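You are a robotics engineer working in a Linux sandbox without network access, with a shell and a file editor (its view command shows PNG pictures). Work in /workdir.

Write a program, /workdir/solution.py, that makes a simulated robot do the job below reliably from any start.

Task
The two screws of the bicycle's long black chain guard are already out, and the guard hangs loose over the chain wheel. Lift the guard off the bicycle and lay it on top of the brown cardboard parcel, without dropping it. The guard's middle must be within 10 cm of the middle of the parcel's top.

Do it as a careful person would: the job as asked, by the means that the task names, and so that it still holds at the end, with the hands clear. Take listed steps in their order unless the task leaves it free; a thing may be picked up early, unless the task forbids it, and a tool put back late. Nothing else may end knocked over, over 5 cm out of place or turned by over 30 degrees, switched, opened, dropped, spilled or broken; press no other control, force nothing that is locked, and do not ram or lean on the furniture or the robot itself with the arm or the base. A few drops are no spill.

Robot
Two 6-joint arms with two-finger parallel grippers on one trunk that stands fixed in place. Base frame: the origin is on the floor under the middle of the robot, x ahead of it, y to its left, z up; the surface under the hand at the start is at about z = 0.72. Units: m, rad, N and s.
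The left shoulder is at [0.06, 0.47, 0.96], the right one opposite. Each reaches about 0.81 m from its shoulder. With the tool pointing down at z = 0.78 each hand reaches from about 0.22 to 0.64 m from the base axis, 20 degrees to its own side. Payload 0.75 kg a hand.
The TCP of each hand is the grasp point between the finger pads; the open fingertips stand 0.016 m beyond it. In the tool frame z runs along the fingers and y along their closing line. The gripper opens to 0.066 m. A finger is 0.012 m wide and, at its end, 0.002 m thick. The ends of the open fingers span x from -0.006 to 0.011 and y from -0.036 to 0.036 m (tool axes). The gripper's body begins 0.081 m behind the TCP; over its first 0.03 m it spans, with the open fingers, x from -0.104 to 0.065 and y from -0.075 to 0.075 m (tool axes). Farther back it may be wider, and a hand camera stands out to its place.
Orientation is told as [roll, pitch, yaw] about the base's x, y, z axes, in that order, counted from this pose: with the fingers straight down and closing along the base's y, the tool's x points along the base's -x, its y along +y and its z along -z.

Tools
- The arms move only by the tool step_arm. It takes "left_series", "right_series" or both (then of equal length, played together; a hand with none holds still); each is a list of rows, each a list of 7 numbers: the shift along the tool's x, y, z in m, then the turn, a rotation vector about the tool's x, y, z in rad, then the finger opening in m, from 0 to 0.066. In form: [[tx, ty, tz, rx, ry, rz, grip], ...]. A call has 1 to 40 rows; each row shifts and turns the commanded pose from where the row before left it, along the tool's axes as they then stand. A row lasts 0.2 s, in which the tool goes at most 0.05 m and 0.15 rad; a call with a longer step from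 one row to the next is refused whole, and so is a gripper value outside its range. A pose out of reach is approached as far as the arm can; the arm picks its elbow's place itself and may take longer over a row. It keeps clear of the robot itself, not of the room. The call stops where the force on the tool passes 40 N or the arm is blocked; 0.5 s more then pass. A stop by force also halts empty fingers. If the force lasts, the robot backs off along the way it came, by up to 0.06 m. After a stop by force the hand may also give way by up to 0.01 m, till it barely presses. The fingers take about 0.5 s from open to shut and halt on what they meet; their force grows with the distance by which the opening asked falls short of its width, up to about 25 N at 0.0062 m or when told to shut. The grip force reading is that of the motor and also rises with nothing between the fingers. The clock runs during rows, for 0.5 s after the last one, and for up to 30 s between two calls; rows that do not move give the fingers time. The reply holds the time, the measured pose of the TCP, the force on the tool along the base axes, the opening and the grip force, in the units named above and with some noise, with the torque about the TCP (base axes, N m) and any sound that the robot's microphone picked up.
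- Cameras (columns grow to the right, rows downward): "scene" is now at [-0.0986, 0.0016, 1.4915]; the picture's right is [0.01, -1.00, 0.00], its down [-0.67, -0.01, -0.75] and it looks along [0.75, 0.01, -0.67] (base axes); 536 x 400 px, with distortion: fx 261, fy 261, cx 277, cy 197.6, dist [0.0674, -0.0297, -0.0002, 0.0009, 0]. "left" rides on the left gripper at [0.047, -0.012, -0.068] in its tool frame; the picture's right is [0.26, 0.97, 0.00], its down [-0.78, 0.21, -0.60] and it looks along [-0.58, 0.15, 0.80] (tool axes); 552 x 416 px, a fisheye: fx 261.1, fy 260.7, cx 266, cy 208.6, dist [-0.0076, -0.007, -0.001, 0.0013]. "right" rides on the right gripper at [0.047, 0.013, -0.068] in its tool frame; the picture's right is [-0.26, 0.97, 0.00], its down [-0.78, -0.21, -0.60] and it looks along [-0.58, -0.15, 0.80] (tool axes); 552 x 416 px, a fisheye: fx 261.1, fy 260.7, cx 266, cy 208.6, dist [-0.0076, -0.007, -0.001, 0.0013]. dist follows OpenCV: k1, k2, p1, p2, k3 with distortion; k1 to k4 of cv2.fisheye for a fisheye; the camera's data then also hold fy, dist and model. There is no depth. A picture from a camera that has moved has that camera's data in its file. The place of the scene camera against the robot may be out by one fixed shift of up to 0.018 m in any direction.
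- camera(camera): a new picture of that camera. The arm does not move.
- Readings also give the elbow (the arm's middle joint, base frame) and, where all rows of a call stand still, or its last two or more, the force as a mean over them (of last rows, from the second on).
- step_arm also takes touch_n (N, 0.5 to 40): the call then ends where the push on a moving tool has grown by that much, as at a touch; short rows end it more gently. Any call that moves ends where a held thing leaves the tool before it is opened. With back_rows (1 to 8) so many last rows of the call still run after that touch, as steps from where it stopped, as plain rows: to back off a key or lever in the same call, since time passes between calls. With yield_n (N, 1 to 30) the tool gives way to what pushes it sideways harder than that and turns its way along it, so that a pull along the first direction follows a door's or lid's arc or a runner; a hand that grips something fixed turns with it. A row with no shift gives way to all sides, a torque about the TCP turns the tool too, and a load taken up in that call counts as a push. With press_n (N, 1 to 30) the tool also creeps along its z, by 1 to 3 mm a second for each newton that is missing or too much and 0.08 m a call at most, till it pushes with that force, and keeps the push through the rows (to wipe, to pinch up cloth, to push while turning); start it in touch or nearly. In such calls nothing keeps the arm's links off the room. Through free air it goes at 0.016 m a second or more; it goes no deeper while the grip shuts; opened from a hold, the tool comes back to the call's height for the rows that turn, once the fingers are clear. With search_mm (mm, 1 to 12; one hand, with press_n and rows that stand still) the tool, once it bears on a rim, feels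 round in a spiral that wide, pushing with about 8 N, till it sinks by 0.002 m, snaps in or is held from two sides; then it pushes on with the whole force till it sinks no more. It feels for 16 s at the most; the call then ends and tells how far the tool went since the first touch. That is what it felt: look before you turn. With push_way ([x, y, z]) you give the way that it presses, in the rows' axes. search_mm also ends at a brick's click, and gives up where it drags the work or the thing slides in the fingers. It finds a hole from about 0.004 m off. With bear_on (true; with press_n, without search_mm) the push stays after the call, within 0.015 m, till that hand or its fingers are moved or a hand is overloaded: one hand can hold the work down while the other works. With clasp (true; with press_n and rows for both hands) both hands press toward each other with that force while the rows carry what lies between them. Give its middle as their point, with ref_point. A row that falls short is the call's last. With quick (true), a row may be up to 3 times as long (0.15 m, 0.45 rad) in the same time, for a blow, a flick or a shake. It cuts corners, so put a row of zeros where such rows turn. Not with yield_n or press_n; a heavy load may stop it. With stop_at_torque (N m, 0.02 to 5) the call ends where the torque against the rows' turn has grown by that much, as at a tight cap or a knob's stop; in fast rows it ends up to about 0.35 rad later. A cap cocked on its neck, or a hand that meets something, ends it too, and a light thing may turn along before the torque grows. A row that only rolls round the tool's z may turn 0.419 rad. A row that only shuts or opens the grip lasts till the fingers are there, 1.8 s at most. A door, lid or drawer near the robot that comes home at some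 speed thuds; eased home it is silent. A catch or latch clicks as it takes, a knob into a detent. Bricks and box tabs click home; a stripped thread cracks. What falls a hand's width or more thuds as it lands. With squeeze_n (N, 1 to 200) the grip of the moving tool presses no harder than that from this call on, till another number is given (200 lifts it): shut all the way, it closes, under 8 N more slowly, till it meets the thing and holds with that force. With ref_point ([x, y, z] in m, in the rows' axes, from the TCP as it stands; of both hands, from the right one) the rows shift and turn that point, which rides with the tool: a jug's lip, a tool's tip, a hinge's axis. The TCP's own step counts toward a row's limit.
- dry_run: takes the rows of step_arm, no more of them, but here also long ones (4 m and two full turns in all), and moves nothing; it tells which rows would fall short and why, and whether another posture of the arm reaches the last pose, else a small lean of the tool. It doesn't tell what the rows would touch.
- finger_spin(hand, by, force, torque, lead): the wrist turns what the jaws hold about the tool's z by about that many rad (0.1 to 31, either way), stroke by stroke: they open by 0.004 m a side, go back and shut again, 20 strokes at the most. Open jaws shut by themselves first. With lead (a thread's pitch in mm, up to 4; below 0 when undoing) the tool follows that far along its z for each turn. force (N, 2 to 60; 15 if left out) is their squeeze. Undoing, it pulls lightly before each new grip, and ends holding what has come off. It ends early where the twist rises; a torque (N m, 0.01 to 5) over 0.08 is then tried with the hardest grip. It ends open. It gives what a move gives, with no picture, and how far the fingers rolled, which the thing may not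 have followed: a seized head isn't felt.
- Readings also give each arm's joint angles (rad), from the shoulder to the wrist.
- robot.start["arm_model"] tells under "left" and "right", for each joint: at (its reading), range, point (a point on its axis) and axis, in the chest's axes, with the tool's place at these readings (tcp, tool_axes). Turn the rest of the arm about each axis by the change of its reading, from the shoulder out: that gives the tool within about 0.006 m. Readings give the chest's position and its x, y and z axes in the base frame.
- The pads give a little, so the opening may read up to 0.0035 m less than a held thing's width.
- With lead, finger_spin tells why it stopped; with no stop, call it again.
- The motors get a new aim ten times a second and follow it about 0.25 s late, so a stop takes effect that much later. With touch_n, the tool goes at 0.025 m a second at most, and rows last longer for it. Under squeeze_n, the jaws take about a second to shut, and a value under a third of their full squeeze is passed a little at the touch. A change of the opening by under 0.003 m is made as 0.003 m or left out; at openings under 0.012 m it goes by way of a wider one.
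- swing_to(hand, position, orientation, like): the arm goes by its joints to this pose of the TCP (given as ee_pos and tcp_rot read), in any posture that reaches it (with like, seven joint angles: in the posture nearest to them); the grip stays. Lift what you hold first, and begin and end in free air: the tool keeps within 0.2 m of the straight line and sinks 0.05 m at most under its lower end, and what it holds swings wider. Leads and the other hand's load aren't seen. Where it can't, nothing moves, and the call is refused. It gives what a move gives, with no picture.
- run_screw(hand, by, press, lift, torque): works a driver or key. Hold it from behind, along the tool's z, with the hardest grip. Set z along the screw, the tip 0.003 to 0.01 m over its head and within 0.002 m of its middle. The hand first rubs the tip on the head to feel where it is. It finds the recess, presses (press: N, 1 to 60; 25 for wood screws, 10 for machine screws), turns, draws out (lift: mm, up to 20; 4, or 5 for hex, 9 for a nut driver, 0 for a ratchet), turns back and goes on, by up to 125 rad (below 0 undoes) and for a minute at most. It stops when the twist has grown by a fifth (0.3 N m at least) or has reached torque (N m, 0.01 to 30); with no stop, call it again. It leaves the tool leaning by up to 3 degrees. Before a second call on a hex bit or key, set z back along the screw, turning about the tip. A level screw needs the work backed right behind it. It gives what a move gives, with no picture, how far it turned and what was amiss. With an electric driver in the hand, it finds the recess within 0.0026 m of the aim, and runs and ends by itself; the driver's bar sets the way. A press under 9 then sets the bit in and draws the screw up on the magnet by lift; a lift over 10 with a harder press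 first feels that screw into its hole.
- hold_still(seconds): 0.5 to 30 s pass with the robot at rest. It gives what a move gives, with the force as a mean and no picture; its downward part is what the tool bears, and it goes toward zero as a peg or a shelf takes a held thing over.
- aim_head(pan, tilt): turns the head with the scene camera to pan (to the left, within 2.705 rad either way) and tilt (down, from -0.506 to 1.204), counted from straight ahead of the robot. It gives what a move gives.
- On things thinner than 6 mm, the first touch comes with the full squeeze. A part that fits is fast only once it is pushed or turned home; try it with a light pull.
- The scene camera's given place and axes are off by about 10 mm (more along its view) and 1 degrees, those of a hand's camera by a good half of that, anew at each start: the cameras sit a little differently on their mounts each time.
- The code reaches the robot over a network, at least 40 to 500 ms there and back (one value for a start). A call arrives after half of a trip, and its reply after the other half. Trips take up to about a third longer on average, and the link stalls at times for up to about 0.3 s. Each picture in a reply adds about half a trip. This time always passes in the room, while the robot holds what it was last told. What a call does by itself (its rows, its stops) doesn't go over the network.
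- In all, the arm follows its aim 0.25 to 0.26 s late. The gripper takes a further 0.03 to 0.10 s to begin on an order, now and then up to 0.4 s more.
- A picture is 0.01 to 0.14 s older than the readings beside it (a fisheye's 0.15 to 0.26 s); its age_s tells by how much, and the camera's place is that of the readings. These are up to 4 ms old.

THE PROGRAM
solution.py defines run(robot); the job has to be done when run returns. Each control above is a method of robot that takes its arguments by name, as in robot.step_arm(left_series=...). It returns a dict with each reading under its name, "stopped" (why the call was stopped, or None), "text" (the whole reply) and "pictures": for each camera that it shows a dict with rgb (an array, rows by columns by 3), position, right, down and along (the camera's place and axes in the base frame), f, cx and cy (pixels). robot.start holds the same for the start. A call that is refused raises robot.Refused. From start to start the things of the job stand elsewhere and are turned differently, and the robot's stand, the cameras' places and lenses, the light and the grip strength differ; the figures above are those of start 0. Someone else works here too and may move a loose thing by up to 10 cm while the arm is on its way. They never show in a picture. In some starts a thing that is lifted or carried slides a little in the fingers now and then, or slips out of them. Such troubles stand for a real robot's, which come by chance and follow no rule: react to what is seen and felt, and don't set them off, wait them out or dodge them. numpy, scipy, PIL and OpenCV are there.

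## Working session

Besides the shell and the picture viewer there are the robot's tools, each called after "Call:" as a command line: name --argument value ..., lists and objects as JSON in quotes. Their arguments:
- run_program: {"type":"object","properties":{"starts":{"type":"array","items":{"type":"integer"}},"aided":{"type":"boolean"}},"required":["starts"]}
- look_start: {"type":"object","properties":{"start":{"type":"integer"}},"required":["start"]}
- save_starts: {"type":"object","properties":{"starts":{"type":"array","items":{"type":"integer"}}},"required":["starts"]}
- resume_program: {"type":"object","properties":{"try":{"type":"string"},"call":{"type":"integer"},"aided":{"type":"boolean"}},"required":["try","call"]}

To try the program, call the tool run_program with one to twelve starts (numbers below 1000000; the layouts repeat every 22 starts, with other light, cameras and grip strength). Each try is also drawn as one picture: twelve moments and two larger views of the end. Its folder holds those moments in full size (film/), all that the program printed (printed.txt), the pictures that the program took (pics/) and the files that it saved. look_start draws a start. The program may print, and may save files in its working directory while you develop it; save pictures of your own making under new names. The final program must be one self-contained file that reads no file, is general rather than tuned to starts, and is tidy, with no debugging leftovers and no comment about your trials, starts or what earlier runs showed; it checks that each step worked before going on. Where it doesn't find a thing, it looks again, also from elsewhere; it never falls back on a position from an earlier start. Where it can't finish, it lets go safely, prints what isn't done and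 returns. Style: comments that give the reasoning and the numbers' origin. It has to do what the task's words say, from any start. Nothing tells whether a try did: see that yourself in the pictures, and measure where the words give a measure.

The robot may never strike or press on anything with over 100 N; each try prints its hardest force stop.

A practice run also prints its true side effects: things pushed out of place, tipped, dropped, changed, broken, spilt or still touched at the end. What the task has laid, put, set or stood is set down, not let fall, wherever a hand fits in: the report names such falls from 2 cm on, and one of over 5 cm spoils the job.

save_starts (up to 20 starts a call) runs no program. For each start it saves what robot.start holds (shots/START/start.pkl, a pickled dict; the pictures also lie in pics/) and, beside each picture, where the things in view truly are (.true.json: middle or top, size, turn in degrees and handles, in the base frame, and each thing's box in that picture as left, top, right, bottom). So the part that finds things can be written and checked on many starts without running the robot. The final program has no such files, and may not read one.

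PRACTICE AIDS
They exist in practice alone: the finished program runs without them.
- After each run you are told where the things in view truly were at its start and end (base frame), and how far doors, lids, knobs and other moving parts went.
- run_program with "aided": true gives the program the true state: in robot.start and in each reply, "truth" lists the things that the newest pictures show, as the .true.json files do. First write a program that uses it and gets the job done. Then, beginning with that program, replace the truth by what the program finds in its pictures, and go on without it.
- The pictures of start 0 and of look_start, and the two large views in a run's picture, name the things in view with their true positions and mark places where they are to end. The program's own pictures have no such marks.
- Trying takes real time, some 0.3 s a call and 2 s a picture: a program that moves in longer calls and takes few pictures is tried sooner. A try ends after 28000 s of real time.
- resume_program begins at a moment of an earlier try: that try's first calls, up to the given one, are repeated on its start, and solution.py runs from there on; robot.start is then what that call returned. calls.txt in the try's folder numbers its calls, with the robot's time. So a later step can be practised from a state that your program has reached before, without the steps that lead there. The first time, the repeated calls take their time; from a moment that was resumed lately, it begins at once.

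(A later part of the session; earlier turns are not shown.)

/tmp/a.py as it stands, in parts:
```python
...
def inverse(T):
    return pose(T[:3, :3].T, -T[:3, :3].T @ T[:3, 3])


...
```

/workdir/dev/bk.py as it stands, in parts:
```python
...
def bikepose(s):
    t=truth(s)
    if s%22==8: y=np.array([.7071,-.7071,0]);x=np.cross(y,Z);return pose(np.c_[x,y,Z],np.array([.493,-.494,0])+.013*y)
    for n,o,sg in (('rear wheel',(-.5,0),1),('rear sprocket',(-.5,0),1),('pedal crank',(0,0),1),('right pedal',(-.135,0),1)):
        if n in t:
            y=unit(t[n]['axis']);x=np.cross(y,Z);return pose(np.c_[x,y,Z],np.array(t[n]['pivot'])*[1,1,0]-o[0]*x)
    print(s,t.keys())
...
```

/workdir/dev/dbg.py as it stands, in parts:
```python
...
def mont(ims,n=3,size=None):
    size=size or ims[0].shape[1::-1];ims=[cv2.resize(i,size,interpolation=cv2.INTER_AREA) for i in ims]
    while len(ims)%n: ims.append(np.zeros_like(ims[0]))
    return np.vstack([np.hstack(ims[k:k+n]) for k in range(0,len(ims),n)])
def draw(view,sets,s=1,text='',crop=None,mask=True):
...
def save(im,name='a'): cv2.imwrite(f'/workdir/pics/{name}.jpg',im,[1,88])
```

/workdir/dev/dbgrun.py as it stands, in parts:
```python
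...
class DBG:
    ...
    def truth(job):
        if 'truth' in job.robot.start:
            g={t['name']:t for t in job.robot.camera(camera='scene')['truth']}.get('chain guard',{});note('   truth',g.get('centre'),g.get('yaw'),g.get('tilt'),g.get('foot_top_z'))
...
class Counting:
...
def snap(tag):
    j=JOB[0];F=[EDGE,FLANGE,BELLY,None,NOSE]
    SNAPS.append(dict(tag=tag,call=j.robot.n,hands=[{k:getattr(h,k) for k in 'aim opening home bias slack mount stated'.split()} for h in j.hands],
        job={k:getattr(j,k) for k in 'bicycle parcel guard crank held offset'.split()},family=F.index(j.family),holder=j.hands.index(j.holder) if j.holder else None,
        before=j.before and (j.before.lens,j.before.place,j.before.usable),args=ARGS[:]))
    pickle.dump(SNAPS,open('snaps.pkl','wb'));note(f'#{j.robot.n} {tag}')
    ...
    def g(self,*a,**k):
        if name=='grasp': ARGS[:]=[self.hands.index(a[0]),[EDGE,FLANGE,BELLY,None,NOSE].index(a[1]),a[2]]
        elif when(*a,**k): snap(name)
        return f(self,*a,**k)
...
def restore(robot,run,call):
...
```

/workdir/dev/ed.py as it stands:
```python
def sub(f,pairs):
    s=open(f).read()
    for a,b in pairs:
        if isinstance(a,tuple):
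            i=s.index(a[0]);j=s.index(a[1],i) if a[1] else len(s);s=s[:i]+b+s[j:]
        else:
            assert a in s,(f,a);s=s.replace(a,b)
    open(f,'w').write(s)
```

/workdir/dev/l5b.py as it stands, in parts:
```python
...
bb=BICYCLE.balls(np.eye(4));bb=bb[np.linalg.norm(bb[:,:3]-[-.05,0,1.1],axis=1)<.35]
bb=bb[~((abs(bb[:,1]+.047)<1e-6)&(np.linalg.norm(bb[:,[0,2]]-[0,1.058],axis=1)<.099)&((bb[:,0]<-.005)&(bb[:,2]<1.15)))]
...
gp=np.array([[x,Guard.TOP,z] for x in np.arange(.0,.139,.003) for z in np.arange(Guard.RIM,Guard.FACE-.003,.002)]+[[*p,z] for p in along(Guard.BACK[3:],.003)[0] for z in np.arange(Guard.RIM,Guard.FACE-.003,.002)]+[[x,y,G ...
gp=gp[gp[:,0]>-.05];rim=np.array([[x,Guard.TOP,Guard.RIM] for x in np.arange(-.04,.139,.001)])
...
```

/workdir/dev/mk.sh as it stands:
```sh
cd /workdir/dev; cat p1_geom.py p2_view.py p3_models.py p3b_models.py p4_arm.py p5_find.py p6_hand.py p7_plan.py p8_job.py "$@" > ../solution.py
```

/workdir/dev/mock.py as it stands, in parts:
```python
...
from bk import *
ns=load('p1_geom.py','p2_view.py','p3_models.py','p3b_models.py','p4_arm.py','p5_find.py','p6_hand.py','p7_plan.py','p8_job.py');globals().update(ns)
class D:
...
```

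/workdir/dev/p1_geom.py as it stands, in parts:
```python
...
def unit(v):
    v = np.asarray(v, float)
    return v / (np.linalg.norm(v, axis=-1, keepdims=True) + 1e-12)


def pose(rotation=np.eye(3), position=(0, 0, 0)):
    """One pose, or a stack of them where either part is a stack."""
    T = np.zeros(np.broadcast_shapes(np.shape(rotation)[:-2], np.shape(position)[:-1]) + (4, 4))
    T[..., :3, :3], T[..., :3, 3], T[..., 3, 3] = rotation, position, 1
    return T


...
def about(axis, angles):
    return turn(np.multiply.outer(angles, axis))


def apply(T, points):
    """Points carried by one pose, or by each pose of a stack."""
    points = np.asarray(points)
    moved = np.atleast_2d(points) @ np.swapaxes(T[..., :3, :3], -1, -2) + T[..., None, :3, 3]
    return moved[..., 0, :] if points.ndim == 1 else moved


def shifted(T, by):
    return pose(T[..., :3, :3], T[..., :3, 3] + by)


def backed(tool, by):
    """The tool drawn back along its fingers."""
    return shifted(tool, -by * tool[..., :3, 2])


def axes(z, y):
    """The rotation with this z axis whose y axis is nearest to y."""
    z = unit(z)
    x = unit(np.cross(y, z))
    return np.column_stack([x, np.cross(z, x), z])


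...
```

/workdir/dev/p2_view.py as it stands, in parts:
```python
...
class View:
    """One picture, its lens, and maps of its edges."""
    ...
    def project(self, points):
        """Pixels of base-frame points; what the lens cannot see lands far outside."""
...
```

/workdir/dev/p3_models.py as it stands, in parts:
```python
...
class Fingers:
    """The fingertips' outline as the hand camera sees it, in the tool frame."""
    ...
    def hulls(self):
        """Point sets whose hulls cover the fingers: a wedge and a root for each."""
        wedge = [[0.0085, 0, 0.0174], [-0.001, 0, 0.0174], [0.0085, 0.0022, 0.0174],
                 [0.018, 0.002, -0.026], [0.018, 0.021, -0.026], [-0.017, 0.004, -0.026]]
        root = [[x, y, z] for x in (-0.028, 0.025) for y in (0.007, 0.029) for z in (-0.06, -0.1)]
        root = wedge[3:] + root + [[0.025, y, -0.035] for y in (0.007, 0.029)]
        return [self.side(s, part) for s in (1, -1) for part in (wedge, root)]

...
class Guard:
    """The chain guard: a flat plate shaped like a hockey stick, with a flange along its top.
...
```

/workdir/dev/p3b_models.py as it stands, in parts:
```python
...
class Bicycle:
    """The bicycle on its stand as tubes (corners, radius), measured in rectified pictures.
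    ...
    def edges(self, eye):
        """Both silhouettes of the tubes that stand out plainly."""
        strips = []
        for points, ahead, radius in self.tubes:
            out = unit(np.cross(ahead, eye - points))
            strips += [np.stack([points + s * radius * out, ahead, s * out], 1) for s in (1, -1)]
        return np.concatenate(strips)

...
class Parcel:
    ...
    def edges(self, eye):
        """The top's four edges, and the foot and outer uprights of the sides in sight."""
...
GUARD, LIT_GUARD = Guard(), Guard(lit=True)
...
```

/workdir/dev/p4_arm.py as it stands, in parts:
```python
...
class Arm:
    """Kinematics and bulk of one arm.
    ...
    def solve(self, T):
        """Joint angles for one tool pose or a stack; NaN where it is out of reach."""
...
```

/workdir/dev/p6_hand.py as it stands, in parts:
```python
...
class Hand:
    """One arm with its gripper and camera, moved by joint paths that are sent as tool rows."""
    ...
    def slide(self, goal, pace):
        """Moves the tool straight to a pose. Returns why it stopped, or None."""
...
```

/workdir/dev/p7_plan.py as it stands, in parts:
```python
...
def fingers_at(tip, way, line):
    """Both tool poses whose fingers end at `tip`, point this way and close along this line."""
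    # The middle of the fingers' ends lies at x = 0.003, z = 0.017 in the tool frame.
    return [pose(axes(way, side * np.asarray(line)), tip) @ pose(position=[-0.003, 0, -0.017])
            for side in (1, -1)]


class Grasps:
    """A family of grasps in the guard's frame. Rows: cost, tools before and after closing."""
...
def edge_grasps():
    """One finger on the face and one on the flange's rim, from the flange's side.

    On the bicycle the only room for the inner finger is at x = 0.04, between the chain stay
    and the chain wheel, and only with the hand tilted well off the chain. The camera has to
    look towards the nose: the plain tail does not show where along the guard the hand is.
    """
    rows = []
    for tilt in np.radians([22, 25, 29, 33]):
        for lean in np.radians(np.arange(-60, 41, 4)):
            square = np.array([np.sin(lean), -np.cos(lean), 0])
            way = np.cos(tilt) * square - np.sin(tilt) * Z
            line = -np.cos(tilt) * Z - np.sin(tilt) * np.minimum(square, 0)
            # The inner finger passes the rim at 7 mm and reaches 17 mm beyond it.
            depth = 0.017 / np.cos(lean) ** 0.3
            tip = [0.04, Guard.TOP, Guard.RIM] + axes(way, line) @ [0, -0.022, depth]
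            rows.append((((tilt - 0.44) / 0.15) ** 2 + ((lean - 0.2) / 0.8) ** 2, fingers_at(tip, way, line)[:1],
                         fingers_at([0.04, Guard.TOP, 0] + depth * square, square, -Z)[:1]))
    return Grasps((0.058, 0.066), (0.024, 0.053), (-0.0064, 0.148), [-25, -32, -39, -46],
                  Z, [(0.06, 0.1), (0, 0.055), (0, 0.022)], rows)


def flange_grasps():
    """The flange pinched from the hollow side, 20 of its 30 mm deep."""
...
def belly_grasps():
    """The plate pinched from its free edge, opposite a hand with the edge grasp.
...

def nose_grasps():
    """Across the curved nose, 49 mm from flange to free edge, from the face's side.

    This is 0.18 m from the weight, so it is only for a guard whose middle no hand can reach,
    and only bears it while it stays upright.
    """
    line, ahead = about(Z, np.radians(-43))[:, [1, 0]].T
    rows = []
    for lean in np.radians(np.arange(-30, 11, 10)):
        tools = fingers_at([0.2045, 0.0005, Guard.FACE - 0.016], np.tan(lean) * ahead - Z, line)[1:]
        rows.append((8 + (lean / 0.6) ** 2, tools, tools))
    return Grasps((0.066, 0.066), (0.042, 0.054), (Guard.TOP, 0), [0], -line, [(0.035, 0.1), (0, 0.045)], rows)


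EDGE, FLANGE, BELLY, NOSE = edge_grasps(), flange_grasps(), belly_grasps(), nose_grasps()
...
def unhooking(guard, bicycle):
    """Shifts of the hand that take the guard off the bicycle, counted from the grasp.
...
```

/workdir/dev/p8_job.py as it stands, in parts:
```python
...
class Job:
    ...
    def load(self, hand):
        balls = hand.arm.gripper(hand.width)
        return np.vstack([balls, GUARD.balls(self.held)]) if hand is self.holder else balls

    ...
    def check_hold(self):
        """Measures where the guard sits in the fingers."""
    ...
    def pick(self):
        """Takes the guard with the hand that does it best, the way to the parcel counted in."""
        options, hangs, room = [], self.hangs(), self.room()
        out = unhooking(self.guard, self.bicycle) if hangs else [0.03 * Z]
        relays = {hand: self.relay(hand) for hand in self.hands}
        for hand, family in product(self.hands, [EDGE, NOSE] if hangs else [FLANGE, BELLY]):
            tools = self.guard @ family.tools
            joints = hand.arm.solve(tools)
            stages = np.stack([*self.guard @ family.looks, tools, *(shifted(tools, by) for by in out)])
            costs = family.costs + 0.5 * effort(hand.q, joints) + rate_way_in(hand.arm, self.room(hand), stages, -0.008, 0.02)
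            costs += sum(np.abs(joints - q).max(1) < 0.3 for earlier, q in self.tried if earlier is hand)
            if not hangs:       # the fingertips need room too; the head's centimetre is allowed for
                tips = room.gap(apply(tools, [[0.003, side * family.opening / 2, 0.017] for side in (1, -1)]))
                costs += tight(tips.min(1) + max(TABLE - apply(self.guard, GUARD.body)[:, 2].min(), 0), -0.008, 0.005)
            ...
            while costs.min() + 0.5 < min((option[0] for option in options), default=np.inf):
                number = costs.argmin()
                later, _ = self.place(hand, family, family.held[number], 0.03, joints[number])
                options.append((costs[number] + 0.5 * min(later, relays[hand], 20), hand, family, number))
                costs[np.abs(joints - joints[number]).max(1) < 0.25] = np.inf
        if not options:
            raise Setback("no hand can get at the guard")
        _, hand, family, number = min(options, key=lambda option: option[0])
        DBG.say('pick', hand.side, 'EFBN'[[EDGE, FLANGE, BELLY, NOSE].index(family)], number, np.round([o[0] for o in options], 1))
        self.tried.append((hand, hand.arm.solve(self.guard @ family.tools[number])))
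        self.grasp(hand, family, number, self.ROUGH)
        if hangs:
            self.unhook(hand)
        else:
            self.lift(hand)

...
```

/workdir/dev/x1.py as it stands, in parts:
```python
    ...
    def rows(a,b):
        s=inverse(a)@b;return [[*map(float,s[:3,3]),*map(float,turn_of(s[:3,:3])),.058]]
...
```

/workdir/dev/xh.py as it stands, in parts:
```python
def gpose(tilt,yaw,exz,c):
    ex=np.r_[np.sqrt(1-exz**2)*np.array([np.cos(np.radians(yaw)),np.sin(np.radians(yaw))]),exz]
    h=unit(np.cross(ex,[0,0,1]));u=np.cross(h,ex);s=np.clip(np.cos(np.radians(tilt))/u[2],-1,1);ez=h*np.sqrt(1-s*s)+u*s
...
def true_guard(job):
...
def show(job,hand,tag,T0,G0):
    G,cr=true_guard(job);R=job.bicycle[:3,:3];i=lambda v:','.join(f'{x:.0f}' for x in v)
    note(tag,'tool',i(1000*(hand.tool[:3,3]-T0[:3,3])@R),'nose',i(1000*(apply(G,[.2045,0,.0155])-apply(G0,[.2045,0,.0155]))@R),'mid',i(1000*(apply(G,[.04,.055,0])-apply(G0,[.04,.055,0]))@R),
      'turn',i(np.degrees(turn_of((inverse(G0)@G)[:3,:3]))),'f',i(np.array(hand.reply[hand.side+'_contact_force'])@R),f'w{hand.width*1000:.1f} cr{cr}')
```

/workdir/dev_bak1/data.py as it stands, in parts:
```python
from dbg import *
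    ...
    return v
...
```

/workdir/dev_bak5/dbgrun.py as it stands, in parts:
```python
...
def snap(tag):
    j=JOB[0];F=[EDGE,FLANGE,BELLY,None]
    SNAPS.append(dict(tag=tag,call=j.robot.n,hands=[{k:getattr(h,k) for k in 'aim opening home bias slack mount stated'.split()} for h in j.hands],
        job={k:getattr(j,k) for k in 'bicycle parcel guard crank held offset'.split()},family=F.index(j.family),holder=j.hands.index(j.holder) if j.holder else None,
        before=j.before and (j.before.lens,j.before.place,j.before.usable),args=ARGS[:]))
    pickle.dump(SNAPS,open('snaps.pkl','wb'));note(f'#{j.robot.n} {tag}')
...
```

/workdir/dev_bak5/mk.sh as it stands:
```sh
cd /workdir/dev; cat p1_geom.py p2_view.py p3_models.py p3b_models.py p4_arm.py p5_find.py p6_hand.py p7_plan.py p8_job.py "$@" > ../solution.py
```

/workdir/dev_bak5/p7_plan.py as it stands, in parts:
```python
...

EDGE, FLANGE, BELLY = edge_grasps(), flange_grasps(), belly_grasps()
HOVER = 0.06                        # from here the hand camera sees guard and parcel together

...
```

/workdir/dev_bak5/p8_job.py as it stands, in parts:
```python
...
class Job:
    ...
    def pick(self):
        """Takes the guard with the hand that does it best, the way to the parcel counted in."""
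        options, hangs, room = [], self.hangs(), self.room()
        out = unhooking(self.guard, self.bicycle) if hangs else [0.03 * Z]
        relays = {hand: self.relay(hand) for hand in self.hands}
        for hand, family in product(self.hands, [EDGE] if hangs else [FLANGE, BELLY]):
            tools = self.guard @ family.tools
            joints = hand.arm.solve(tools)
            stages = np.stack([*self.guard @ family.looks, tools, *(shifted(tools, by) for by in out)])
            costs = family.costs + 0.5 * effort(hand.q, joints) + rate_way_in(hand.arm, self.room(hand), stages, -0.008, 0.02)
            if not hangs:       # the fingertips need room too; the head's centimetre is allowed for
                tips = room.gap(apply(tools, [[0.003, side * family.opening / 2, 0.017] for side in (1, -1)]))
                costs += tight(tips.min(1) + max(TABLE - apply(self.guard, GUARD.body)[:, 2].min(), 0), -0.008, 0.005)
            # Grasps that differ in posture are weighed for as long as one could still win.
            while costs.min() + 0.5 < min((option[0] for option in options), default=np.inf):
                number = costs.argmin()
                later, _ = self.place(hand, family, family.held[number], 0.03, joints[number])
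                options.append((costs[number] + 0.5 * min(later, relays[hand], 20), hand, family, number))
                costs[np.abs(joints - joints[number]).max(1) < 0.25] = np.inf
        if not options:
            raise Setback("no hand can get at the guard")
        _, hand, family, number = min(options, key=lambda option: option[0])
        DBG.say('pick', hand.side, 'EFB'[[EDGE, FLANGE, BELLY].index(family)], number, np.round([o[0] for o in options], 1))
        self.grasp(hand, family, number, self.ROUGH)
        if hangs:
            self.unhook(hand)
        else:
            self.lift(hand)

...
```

```bash
cd /workdir/dev; cat ../runs/086_start5/dbg.txt
```

```text
up (0, 8, 0) tool -0,0,0 nose -0,0,0 mid -0,-0,0 turn 0,0,0 f -3,1,-8 w48.1 cr-1.4
up (0, 16, 0) tool -0,-0,2 nose -1,-1,2 mid -0,0,-1 turn -1,0,1 f -1,4,-21 w48.4 cr-1.4
up (0, 0, 0) tool -0,-1,5 nose -2,2,6 mid -0,2,-3 turn -3,2,3 f -5,2,-0 w47.6 cr-1.4
fw (8, 0, 0) tool 3,-3,4 nose -1,-3,6 mid 1,-0,-3 turn -3,1,3 f -35,7,-6 w47.3 cr-1.4
  ! t51 n4 row 4  F e28 p[ 498 -235 1113] q[0.87, 0.4, 1.76, -1.97, 1.59, 0.89] f[-1 -5 -1]
fw (16, 0, 0) tool 10,-3,2 nose 1,-1,6 mid 2,0,-0 turn -2,1,2 f -27,4,-2 w46.8 cr-1.4
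  ! t55 n4 row 4  F e18 p[ 494 -240 1109] q[0.87, 0.39, 1.79, -1.96, 1.59, 0.9] f[ 4 -3  0]
fw (24, 0, 0) tool 17,-3,-1 nose 1,-1,6 mid 2,-1,1 turn -1,1,2 f -35,4,-4 w47.3 cr-1.5
fw (0, 0, 0) tool 11,2,1 nose -2,2,7 mid -1,3,-4 turn -4,2,3 f 29,-4,0 w46.8 cr-2.4
out (0, 0, 8) tool 8,2,2 nose -3,2,7 mid -2,3,-5 turn -4,2,4 f 31,3,1 w46.0 cr-3.5
out (0, 0, 16) tool 6,0,1 nose -5,-2,7 mid -3,1,-6 turn -3,1,4 f 24,13,6 w46.0 cr-7.4
out (0, 0, 0) tool 2,-1,2 nose -6,-1,6 mid -4,0,-8 turn -2,1,4 f 7,3,-2 w46.5 cr-10.2
fu (8, 8, 0) tool 2,-3,2 nose -6,-2,7 mid -3,-0,-8 turn -2,1,5 f -12,11,-5 w46.5 cr-10.9
  ! t70 n5 row 5  F e31 p[ 501 -231 1113] q[0.87, 0.4, 1.75, -1.96, 1.56, 0.84] f[ 5 -6  0]
  ! t73 n9 row 9  F e24 p[ 500 -233 1113] q[0.87, 0.4, 1.75, -1.96, 1.56, 0.84] f[ 4 -4  1]
fu (16, 16, 0) tool 7,-3,2 nose -2,-2,6 mid -0,1,-7 turn -3,1,4 f 0,6,1 w46.8 cr-11.1
  ! t75 n7 row 5  F e34 p[ 499 -233 1113] q[0.87, 0.39, 1.76, -1.96, 1.56, 0.85] f[-1 -8  0]
  ! t78 n12 row 9  F e34 p[ 498 -233 1113] q[0.87, 0.39, 1.77, -1.96, 1.56, 0.86] f[ 4 -4  0]
fu (24, 24, 0) tool 9,-4,2 nose -2,-3,7 mid -0,-0,-7 turn -3,1,5 f 0,5,0 w46.5 cr-11.1
  ! t82 n12 row 12 F e46 p[ 497 -233 1117] q[0.88, 0.38, 1.76, -1.95, 1.55, 0.83] f[ 5 -4  0]
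  ! t84 n16 row 10 F e46 p[ 497 -233 1118] q[0.88, 0.37, 1.76, -1.94, 1.55, 0.83] f[ 4 -4  1]
fu (24, 40, 0) tool 9,-5,7 nose -2,-3,12 mid 1,0,-6 turn -4,2,6 f 1,6,1 w46.5 cr-10.9
fu (0, 0, 0) tool 5,-1,4 nose -5,-2,8 mid -2,2,-9 turn -4,2,6 f 26,-4,4 w46.3 cr-11.2
```

```bash
cd /workdir/dev; cat > q8.py <<'E'
from data import *
L=pickle.load(open(f'../runs/084_start5/log.pkl','rb'));ims=[]
for i,c in ((4,(285,90)),(5,(265,110)),(6,None)):
    e=L[i];v=View(e[1]);v.place=e[2];N=e[4]
    c=c or v.project(apply(N,[.23,-.03,0]))
    ims.append(draw(v,[],s=3.2,mask=False,text=f'{i} {e[0]}',crop=(c,170,170)))
save(mont(ims,3))
E
python3 q8.py
```

```text
(no output)
```

View /workdir/pics/a.jpg

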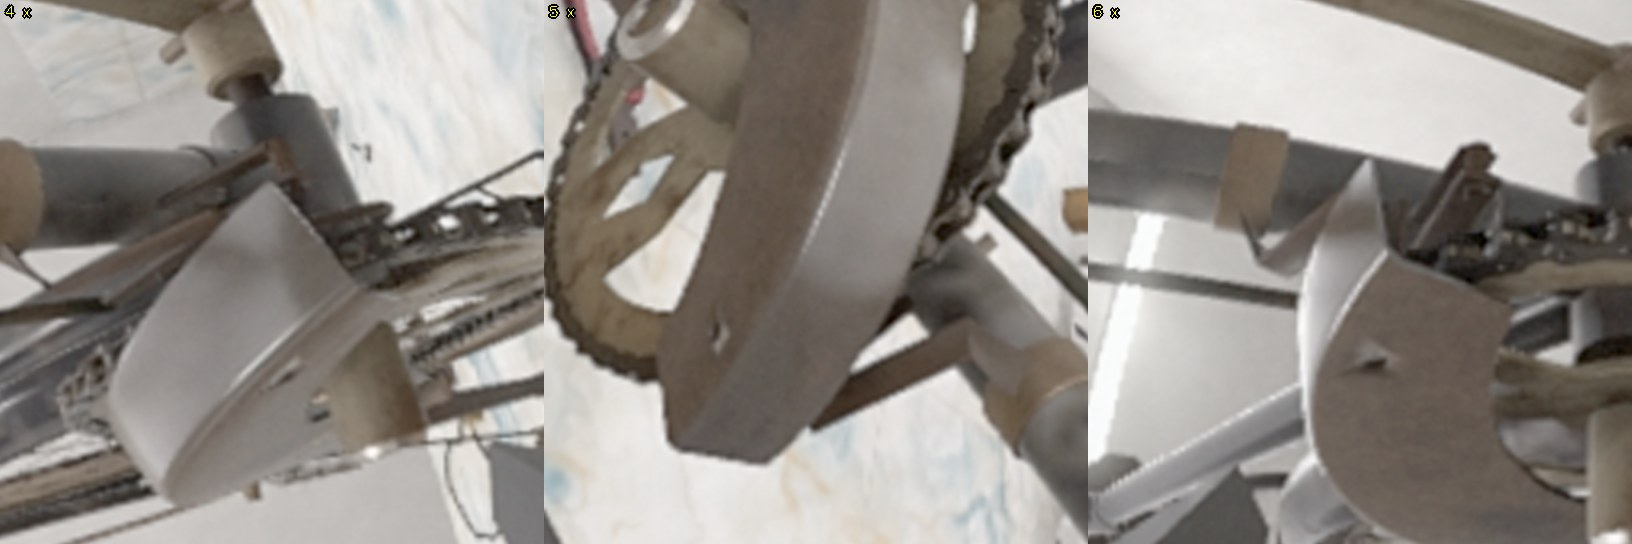

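```bash
cd /workdir/dev; cat > x9.py <<'E'
def run(robot):
    job,_=restore(robot,'085_start5',21);hand=job.holder;T0=hand.tool;G0,_=true_guard(job);B=job.bicycle;g=job.guard
    ahead,up,away=B[:3,0],unit(Z-g[2,2]*g[:3,2]),-B[:3,1]
    for a,*s in [(-5,2,0,1),(-10,6,2,3),(-12,13,6,8),(-12,18,16,13),(-12,20,30,18),(-12,20,42,35),(-12,20,45,60),(-12,20,45,100)]:
        T=pose(about(g[:3,2],np.radians(a))@T0[:3,:3],T0[:3,3]+np.array(s)/1000@[ahead,up,away])
        hand.slide(T,Hand.SLOW);show(job,hand,f'{a} {s}',T0,G0)
    job.check_hold();snap('out')
E
sh mk.sh dbgrun.py xh.py x9.py
```

```text
(no output)
```

Call:
resume_program --try "runs/085_start5" --call 21 --aided true

```text
start 5: the program ran to its end; ended at 67 s after 20 calls; force stops 1, the hardest at 40 N; side effects: chain guard is still touched; picture: runs/087_start5/film.png
truly, at the start (base frame, m): chain guard middle [0.657, -0.129, 1.022], turned -137.0 degrees; parcel middle [0.402, -0.173, 0.795], turned -128.0 degrees; long brake rod middle [0.462, -0.371, 1.269], slid to -0.0 (shut -0.001, open 0.005); front wheel middle [0.142, -0.667, 1.063], turned to -0.6 degrees (shut 0.0, open 360.0); left pedal middle [0.618, -0.459, 1.174], turned to 0.0 degrees (shut 0.0, open 360.0); pedal crank middle [0.598, -0.249, 1.058], turned to -1.0 degrees (shut 0.0, open 360.0); handlebar middle [0.37, -0.516, 1.536], turned to -41.6 degrees (shut -62.0, open 62.0)
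truly, at the end (base frame, m): chain guard middle [0.563, -0.065, 1.055], turned -138.0 degrees; parcel middle [0.402, -0.173, 0.795], turned -128.0 degrees; front guard bracket middle [0.5, -0.288, 1.087], turned to 0.0 degrees (shut 0.0, open 0.0); pedal crank middle [0.598, -0.248, 1.058], turned to -1.3 degrees (shut 0.0, open 360.0); long brake rod middle [0.461, -0.37, 1.269], slid to -0.0 (shut -0.001, open 0.005); right pedal middle [0.596, -0.057, 0.941], turned to 0.0 degrees (shut 0.0, open 360.0); rear brake stirrup middle [0.708, -0.153, 1.053], slid to -0.0 (shut 0.0, open 0.004); left pedal middle [0.617, -0.458, 1.175], turned to 0.0 degrees (shut 0.0, open 360.0); rear guard bracket middle [0.733, -0.043, 1.11], turned to -0.0 degrees (shut 0.0, open 0.0); upper bell crank middle [0.364, -0.469, 1.423], turned to -0.0 degrees (shut -3.0, open 15.0); bicycle middle [0.767, -0.097, 1.34], turned -135.0 degrees
truly, parts that move: long brake rod slides from -1 (shut) to 5 (open) mm: -0 at the start, -0 to -0 on the way, -0 at the end; front wheel turns from 0 (shut) to 360 (open) degrees: -0.6 at the start, -0.6 to -0.6 on the way, -0.6 at the end; left pedal turns from 0 (shut) to 360 (open) degrees: 0 at the start, 0 to 0 on the way, 0 at the end; pedal crank turns from 0 (shut) to 360 (open) degrees: -1 at the start, -1.5 to -1 on the way, -1.3 at the end; handlebar turns from -62 (shut) to 62 (open) degrees: -41.6 at the start, -41.6 to -41.6 on the way, -41.6 at the end; front guard bracket turns from 0 (shut) to 0 (open) degrees: 0 at the start, 0 to 0 on the way, 0 at the end; rear brake stirrup slides from 0 (shut) to 4 (open) mm: -0 at the start, -0 to -0 on the way, -0 at the end; right pedal turns from 0 (shut) to 360 (open) degrees: 0 at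 the start, 0 to 0 on the way, 0 at the end
```

```bash
cd /workdir/dev; cat ../runs/087_start5/dbg.txt
```

```text
-5 [2, 0, 1] tool 1,0,-1 nose 0,0,0 mid 0,0,0 turn -0,-0,0 f -3,3,1 w48.1 cr-1.5
-10 [6, 2, 3] tool 5,-1,-1 nose 1,-2,2 mid 1,-0,3 turn -2,-0,-0 f -24,6,0 w47.8 cr-1.5
-12 [13, 6, 8] tool 11,-4,0 nose 6,-5,4 mid 5,-2,12 turn -3,-1,-3 f -33,12,-1 w47.6 cr-1.4
  ! t51 n6 row 6  F e32 p[ 488 -239 1121] q[0.88, 0.39, 1.75, -1.95, 1.64, 1.03] f[ 3 -5  1]
-12 [18, 16, 13] tool 19,-9,11 nose 13,-6,15 mid 12,-5,23 turn -0,-1,-3 f -8,11,-8 w47.3 cr-1.4
-12 [20, 30, 18] tool 22,-12,17 nose 15,-10,21 mid 15,-8,26 turn 0,-1,-2 f -20,22,-11 w47.6 cr-1.3
-12 [20, 42, 35] tool 19,-66,38 nose 6,-67,44 mid 11,-48,27 turn -22,1,5 f -1,1,-13 w46.8 cr-1.3
-12 [20, 45, 60] tool 21,-77,46 nose 10,-77,53 mid 15,-55,39 turn -23,0,3 f 15,5,-4 w46.8 cr-1.3
-12 [20, 45, 100] tool 21,-114,44 nose 8,-116,51 mid 13,-91,36 turn -23,-0,4 f 16,8,-3 w46.8 cr-1.3
[0] hold 0.53 203,-4,19 z-36,23,-90
#20 out
```

```bash
cd /workdir/dev; sed -i "s/'turn',i(np.degrees/'tt',i(np.degrees(G0[:3,:3].T@turn_of(hand.tool[:3,:3]@T0[:3,:3].T))),'turn',i(np.degrees/" xh.py; cat > x9.py <<'E'
def run(robot):
    job,_=restore(robot,'085_start5',21);hand=job.holder;T0=hand.tool;G0,_=true_guard(job);B=job.bicycle;g=job.guard
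    ahead,up,away=B[:3,0],unit(Z-g[2,2]*g[:3,2]),-B[:3,1]
    for a,*s in [(-8,0,-3,0),(-16,0,-3,0),(-20,4,0,0),(-20,10,8,2),(-20,14,18,3),(-20,15,30,4),(-20,15,42,5),(-20,15,55,10),(-20,15,55,35),(-20,15,55,100)]:
        T=pose(about(g[:3,2],np.radians(a))@T0[:3,:3],T0[:3,3]+np.array(s)/1000@[ahead,up,away])
        hand.slide(T,Hand.SLOW);show(job,hand,f'{a} {s}',T0,G0)
    job.check_hold();snap('out')
E
sh mk.sh dbgrun.py xh.py x9.py
```

```text
(no output)
```

Call:
resume_program --try "runs/085_start5" --call 21 --aided true

```text
start 5: the program ran to its end; ended at 71 s after 23 calls; force stops 0; side effects: chain guard is still touched; picture: runs/088_start5/film.png
truly, at the start (base frame, m): chain guard middle [0.657, -0.129, 1.022], turned -137.0 degrees; parcel middle [0.402, -0.173, 0.795], turned -128.0 degrees; long brake rod middle [0.462, -0.371, 1.269], slid to -0.0 (shut -0.001, open 0.005); front wheel middle [0.142, -0.667, 1.063], turned to -0.6 degrees (shut 0.0, open 360.0); left pedal middle [0.618, -0.459, 1.174], turned to 0.0 degrees (shut 0.0, open 360.0); pedal crank middle [0.598, -0.249, 1.058], turned to -1.0 degrees (shut 0.0, open 360.0); handlebar middle [0.37, -0.516, 1.536], turned to -41.6 degrees (shut -62.0, open 62.0)
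truly, at the end (base frame, m): chain guard middle [0.559, -0.05, 1.072], turned -135.0 degrees; parcel middle [0.402, -0.173, 0.795], turned -128.0 degrees; front guard bracket middle [0.5, -0.288, 1.087], turned to 0.0 degrees (shut 0.0, open 0.0); lower bell crank middle [0.545, -0.285, 1.101], turned to -0.0 degrees (shut -1.0, open 5.0); pedal crank middle [0.598, -0.248, 1.058], turned to -1.5 degrees (shut 0.0, open 360.0); long brake rod middle [0.461, -0.37, 1.269], slid to -0.0 (shut -0.001, open 0.005); right pedal middle [0.596, -0.058, 0.94], turned to 0.0 degrees (shut 0.0, open 360.0); rear brake stirrup middle [0.708, -0.153, 1.053], slid to -0.0 (shut 0.0, open 0.004); rear guard bracket middle [0.733, -0.043, 1.11], turned to -0.0 degrees (shut 0.0, open 0.0); left pedal middle [0.618, -0.457, 1.176], turned to 0.0 degrees (shut 0.0, open 360.0); upper bell crank middle [0.363, -0.469, 1.423], turned to -0.0 degrees (shut -3.0, open 15.0); bicycle middle [0.767, -0.097, 1.34], turned -135.0 degrees
truly, parts that move: long brake rod slides from -1 (shut) to 5 (open) mm: -0 at the start, -0 to -0 on the way, -0 at the end; front wheel turns from 0 (shut) to 360 (open) degrees: -0.6 at the start, -0.6 to -0.6 on the way, -0.6 at the end; left pedal turns from 0 (shut) to 360 (open) degrees: 0 at the start, 0 to 0 on the way, 0 at the end; pedal crank turns from 0 (shut) to 360 (open) degrees: -1 at the start, -1.6 to -1 on the way, -1.5 at the end; handlebar turns from -62 (shut) to 62 (open) degrees: -41.6 at the start, -41.6 to -41.6 on the way, -41.6 at the end; front guard bracket turns from 0 (shut) to 0 (open) degrees: 0 at the start, 0 to 0 on the way, 0 at the end; rear brake stirrup slides from 0 (shut) to 4 (open) mm: -0 at the start, -0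 to -0 on the way, -0 at the end; right pedal turns from 0 (shut) to 360 (open) degrees: 0 at the start, 0 to 0 on the way, 0 at the end
```

```bash
cd /workdir/dev; cat ../runs/088_start5/dbg.txt
```

```text
-8 [0, -3, 0] tool 1,1,-2 nose -1,1,0 mid -1,1,0 tt -0,-0,-6 turn -0,-0,0 f 18,-1,2 w47.8 cr-1.5
-16 [0, -3, 0] tool 2,2,-3 nose -1,0,-0 mid -1,0,-0 tt 0,-1,-13 turn -0,-0,-0 f 18,-2,5 w49.4 cr-1.6
-20 [4, 0, 0] tool 1,0,-3 nose -1,0,1 mid -2,-0,14 tt 0,1,-19 turn -2,-0,-4 f -17,1,-1 w49.9 cr-1.6
-20 [10, 8, 2] tool 8,-0,-2 nose 5,-1,1 mid 5,-0,15 tt -1,1,-20 turn -3,-0,-5 f -24,5,-4 w49.9 cr-1.6
-20 [14, 18, 3] tool 15,-3,12 nose 10,-6,16 mid 10,-2,24 tt -1,0,-19 turn -5,-1,-3 f -23,6,-12 w50.2 cr-1.6
-20 [15, 30, 4] tool 18,-7,24 nose 14,-7,28 mid 14,-4,31 tt -0,-0,-19 turn -3,-0,-1 f -3,9,-16 w50.7 cr-1.5
-20 [15, 42, 5] tool 15,-27,45 nose 7,-27,51 mid 9,-7,50 tt 0,1,-22 turn -29,3,-2 f -4,-1,-13 w49.4 cr-1.5
-20 [15, 55, 10] tool 15,-30,56 nose 7,-31,62 mid 11,-7,58 tt 0,1,-21 turn -30,2,-1 f -1,0,-14 w49.4 cr-1.5
-20 [15, 55, 35] tool 18,-50,56 nose 9,-52,61 mid 13,-25,56 tt -0,0,-20 turn -30,1,-0 f 17,6,-3 w49.4 cr-1.5
-20 [15, 55, 100] tool 16,-119,53 nose 6,-118,59 mid 10,-94,51 tt -0,0,-20 turn -30,2,0 f 8,3,-2 w49.4 cr-1.5
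[0] hold 0.48 206,-1,20 z-39,24,-89
#23 out
```

```bash
cd /workdir/dev; cat > q8.py <<'E'
from data import *
ims=[]
for r in ('087','088'):
    e=pickle.load(open(f'../runs/{r}_start5/log.pkl','rb'))[0];v=View(e[1]);v.place=e[2];N=e[4]
    ims.append(draw(v,[(apply(N,GUARD.edges(apply(inverse(N),v.eye))[::3,0]),(0,255,0))],s=1.3,mask=False,text=r))
save(mont(ims,2))
E
python3 q8.py
```

```text
(no output)
```

View /workdir/pics/a.jpg

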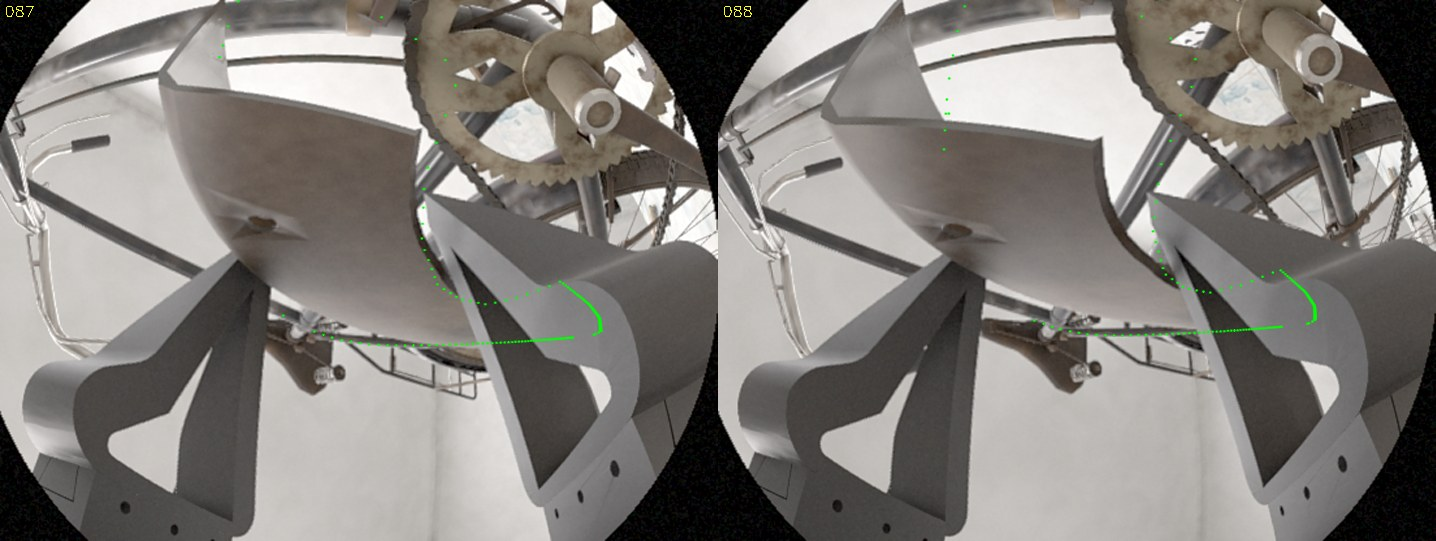

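```bash
cd /workdir/dev; sed -i 's/^  for OP,WM,D,XM in .*/  for OP,WM,D,XM in ((.052,.585,15,80),(.052,.585,15,100),(.052,.585,15,120),(.052,.58,15,140),(.052,.57,15,170)):/; s/^print(about.*//' l5b.py; export OMP_NUM_THREADS=1; (timeout 500 python3 l5b.py 0 > /tmp/a.txt & timeout 500 python3 l5b.py 1 > /tmp/b.txt; wait); cat /tmp/a.txt /tmp/b.txt
```

```text
[ 655.8 -128.6 1022. ]
0 0.052 [-45.3  34.5 -16.8  55.3  15.1  24.8] guard -3.4 bike -3.4 body -5.8 W 584 [nan, nan, nan, nan, nan, nan]
0 0.052 [-47.6  39.9   9.7  99.8  15.   12.9] guard -1.4 bike -1.4 body 16.6 W 582 [0.65, 0.47, 0.95, -0.51, 1.16, 2.35]
0 0.052 [-46.4  36.2   8.2 114.5  15.   11.4] guard -0.3 bike -0.9 body 26.1 W 581 [0.65, 0.43, 0.97, -0.5, 1.2, 2.41]
0 0.052 [-50.5  17.6  -1.  134.   15.    7.8] guard 1.1 bike 1.1 body 35.7 W 578 [0.61, 0.36, 1.02, -0.34, 1.18, 2.66]
0 0.052 [-44.2  15.6  -3.5 150.8  15.1   8. ] guard 1.4 bike 1.4 body 44.0 W 569 [0.62, 0.31, 1.1, -0.38, 1.15, 2.77]
[ 655.8 -128.6 1022. ]
1 0.052 [-52.9  43.7   1.4  36.7  15.1  16.8] guard -2.4 bike -2.3 body -4.7 W 582 [0.66, 0.61, 0.88, -0.61, 0.93, -0.65]
1 0.052 [-56.2   6.7 -25.9  96.6  15.1  19.2] guard -3.2 bike -4.5 body 2.2 W 585 [0.68, 0.52, 0.92, -0.64, 1.08, 0.13]
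1 0.052 [-37.6  39.3  -2.3 116.4  15.   17. ] guard -2.7 bike -3.2 body 2.7 W 583 [0.72, 0.51, 0.94, -0.78, 1.25, -0.46]
1 0.052 [-29.6  43.5  -3.6 139.7  15.   17.4] guard -2.2 bike -2.3 body 18.2 W 579 [0.76, 0.49, 0.98, -0.93, 1.34, -0.39]
1 0.052 [-30.8  29.2 -11.7 159.7  15.   14.1] guard 0.5 bike -1.9 body 24.1 W 566 [0.73, 0.37, 1.11, -0.78, 1.21, -0.11]
```

```bash
cd /workdir/dev; cp p7_plan.py /tmp/p7_nose.py; python3 - <<'E'
from ed import sub
sub('p7_plan.py',[(("def nose_grasps():","HOVER ="),"EDGE, FLANGE, BELLY = edge_grasps(), flange_grasps(), belly_grasps()\n"),
(("    for tilt in np.radians([22, 25, 29, 33]):","    return Grasps((0.058"),
'''    for x, leans, cost in (0.04, range(-60, 41, 4), 0), (0.115, range(-52, -35, 4), 6):
        for tilt, lean in product(np.radians([22, 25, 29, 33]), np.radians(leans)):
            square = np.array([np.sin(lean), -np.cos(lean), 0])
            way = np.cos(tilt) * square - np.sin(tilt) * Z
            line = -np.cos(tilt) * Z - np.sin(tilt) * np.minimum(square, 0)
            # The inner finger passes the rim at 7 mm and reaches 17 mm beyond it.
            depth = 0.017 / np.cos(lean) ** 0.3
            tip = [x, Guard.TOP, Guard.RIM] + axes(way, line) @ [0, -0.022, depth]
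            rows.append((cost + ((tilt - 0.44) / 0.15) ** 2 + ((lean - 0.2) / 0.8) ** 2, fingers_at(tip, way, line)[:1],
                         fingers_at([x, Guard.TOP, 0] + depth * square, square, -Z)[:1]))
''')])
sub('p8_job.py',[("[EDGE, NOSE] if hangs else","[EDGE] if hangs else"),("'EFBN'[[EDGE, FLANGE, BELLY, NOSE]","'EFB'[[EDGE, FLANGE, BELLY]")])
sub('dbgrun.py',[("[EDGE,FLANGE,BELLY,None,NOSE]","[EDGE,FLANGE,BELLY,None]")])
E
export OMP_NUM_THREADS=1; python3 mock.py 5 27 49 7 | cut -c1-250; cat > q5.py <<'E'
from mock import *
np.set_printoptions(precision=2,suppress=True,linewidth=200)
B=bikepose(5);G=B@Bicycle.HANGING;G=shifted(G,np.array(truth(5)['chain guard']['centre'])-G[:3,3]);B=G@inverse(Bicycle.HANGING)
arm=Arm('right');arm.LOW=arm.LOW*[1,1,0.1,1,1,1]
for n in range(104,124,2):
    T=G@EDGE.tools[n];st=np.stack([*G@EDGE.looks[:,n],T,*(shifted(T,b) for b in unhooking(G,B)[[0,3,5]])]);q=arm.solve(st)
    print(n,q[:,2],q[3],np.linalg.norm(st[:,:3,3]-.2*st[:,:3,2]-arm.shoulder,axis=1).max().round(3))
E
python3 q5.py
```

```text
5: SETBACK no hand can get at the guard rows 0 2s
27: SETBACK no hand can get at the guard rows 0 2s
104 [nan nan nan nan nan nan nan] [nan nan nan nan nan nan] 0.589
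106 [ nan 0.54 0.59 0.61 0.3  0.2  0.2 ] [ 0.7   0.65  0.61 -0.58  1.42  2.92] 0.613
108 [0.2 0.2 0.2 0.2 0.2 0.2 0.2] [ 0.71  0.86  0.2  -0.62  1.72  2.77] 0.636
110 [ nan  nan  nan  nan  nan 0.54  nan] [nan nan nan nan nan nan] 0.598
112 [ nan 0.2  0.4  0.45 0.2  0.2  0.2 ] [ 0.72  0.74  0.45 -0.65  1.54  2.88] 0.621
114 [nan nan nan nan nan nan nan] [nan nan nan nan nan nan] 0.584
116 [ nan  nan  nan  nan 0.54 0.36 0.2 ] [nan nan nan nan nan nan] 0.606
118 [0.2 0.2 0.2 0.2 0.2 0.2 0.2] [ 0.74  0.89  0.2  -0.74  1.67  2.79] 0.627
120 [nan nan nan nan nan nan nan] [nan nan nan nan nan nan] 0.592
122 [ nan  nan  nan  nan 0.38 0.2  0.2 ] [nan nan nan nan nan nan] 0.613Traceback (most recent call last):
  File "/workdir/dev/mock.py", line 50, in <module>
    for n in map(int,sys.argv[1:]): go(n)
                                    ~~^^^
  File "/workdir/dev/mock.py", line 36, in go
    rb=Robot(n);ns['Hand'].PLAY=np.zeros(6);job=ns['Job'](rb);t=time.time();print(n,end=': ');job.survey();job.parcel=shifted(job.parcel,[*move,0])
  File "/workdir/dev/mock.py", line 18, in __init__
    s.start=pickle.load(open(f'../shots/{n}/start.pkl','rb'));s.r=dict(s.start);s.r['stopped']=None;s.r['text']='';s.rows=0;s.trace=[]
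                        ~~~~^^^^^^^^^^^^^^^^^^^^^^^^^^^^^^^^
FileNotFoundError: [Errno 2] No such file or directory: '../shots/49/start.pkl'
```

```bash
cd /workdir/dev; sed -n '1,/^gp=gp/p' l5b.py > q9.py; cat >> q9.py <<'E'
H=[ConvexHull(h).equations for h in Fingers(.058).hulls()];arm.LOW=arm.LOW*[1,1,0.1,1,1,1]
for x,tilt,lean in product((.09,.11,.13),(18,26,34),(-56,-50,-44)):
    t,l=np.radians([tilt,lean]);sq=np.array([np.sin(l),-np.cos(l),0]);way,line=about(X,t)@sq,-about(X,t)@Z;depth=.017/np.cos(l)**.3
    T=fingers_at([x,Guard.TOP,Guard.RIM]+axes(way,line)@[0,-.022,depth],way,line)[0];cg=cb=1
    for up in (0,.012,.025):
        I=inverse(backed(T,up));g=apply(I,gp);b=apply(I,bb[:,:3]);near=np.linalg.norm(b,axis=1)<.14
        for E in H: cg=min(cg,(g@E[:,:3].T+E[:,3]).max(1).min());cb=min(cb,((b[near]@E[:,:3].T+E[:,3]).max(1)-bb[near,3]).min())
    c=apply(T,Arm.BODY[:,:3]);f,i=tree.query(c);cy=min((f-bb[i,3]-Arm.BODY[:,3]).min(),(np.linalg.norm(c[:,None]-gp[::5],axis=2).min(1)-Arm.BODY[:,3]).min())
    tool=G@T;q=arm.solve(np.stack([tool,*[shifted(tool,b) for b in unhooking(G,B)[[1,3,5]]]]))
    if q[:,2].min()>.6: print(x,tilt,lean,'guard %.1f bike %.1f body %.0f'%(cg*1e3,cb*1e3,cy*1e3),np.round(q[:,2],2).tolist(),'q5 %.2f'%q[0,5])
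E
OMP_NUM_THREADS=1 python3 q9.py
```

```text
[ 655.8 -128.6 1022. ]
0.09 18 -56 guard 6.7 bike -10.3 body -7 [0.83, 0.71, 0.61, 0.65] q5 2.60
0.09 26 -56 guard 4.6 bike -6.7 body -8 [0.94, 0.84, 0.76, 0.79] q5 2.56
0.09 34 -56 guard 2.5 bike -3.5 body -11 [1.03, 0.95, 0.89, 0.9] q5 2.54
0.09 34 -50 guard 2.1 bike -1.9 body -1 [0.91, 0.81, 0.73, 0.73] q5 2.57
0.11 18 -56 guard 6.7 bike -7.1 body 6 [0.94, 0.82, 0.74, 0.77] q5 2.60
0.11 26 -56 guard 4.6 bike -4.9 body 4 [1.03, 0.94, 0.87, 0.89] q5 2.57
0.11 26 -50 guard 4.7 bike -1.8 body 12 [0.9, 0.78, 0.68, 0.7] q5 2.60
0.11 34 -56 guard 2.5 bike -2.4 body 0 [1.12, 1.04, 0.98, 0.99] q5 2.54
0.11 34 -50 guard 2.1 bike -1.7 body 9 [1.01, 0.92, 0.84, 0.84] q5 2.58
0.11 34 -44 guard 2.1 bike -1.9 body 17 [0.88, 0.76, 0.66, 0.65] q5 2.60
0.13 18 -56 guard 6.7 bike -3.3 body 19 [1.03, 0.92, 0.84, 0.87] q5 2.60
0.13 18 -50 guard 6.7 bike -0.4 body 27 [0.88, 0.74, 0.63, 0.66] q5 2.63
0.13 26 -56 guard 4.6 bike -1.6 body 16 [1.12, 1.02, 0.95, 0.97] q5 2.57
0.13 26 -50 guard 4.7 bike -1.8 body 24 [1.0, 0.88, 0.79, 0.81] q5 2.60
0.13 34 -56 guard 2.5 bike -0.6 body 14 [1.2, 1.11, 1.05, 1.06] q5 2.54
0.13 34 -50 guard 2.1 bike -0.7 body 21 [1.1, 1.0, 0.93, 0.93] q5 2.59
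0.13 34 -44 guard 2.1 bike -0.8 body 28 [0.98, 0.87, 0.78, 0.77] q5 2.61
```

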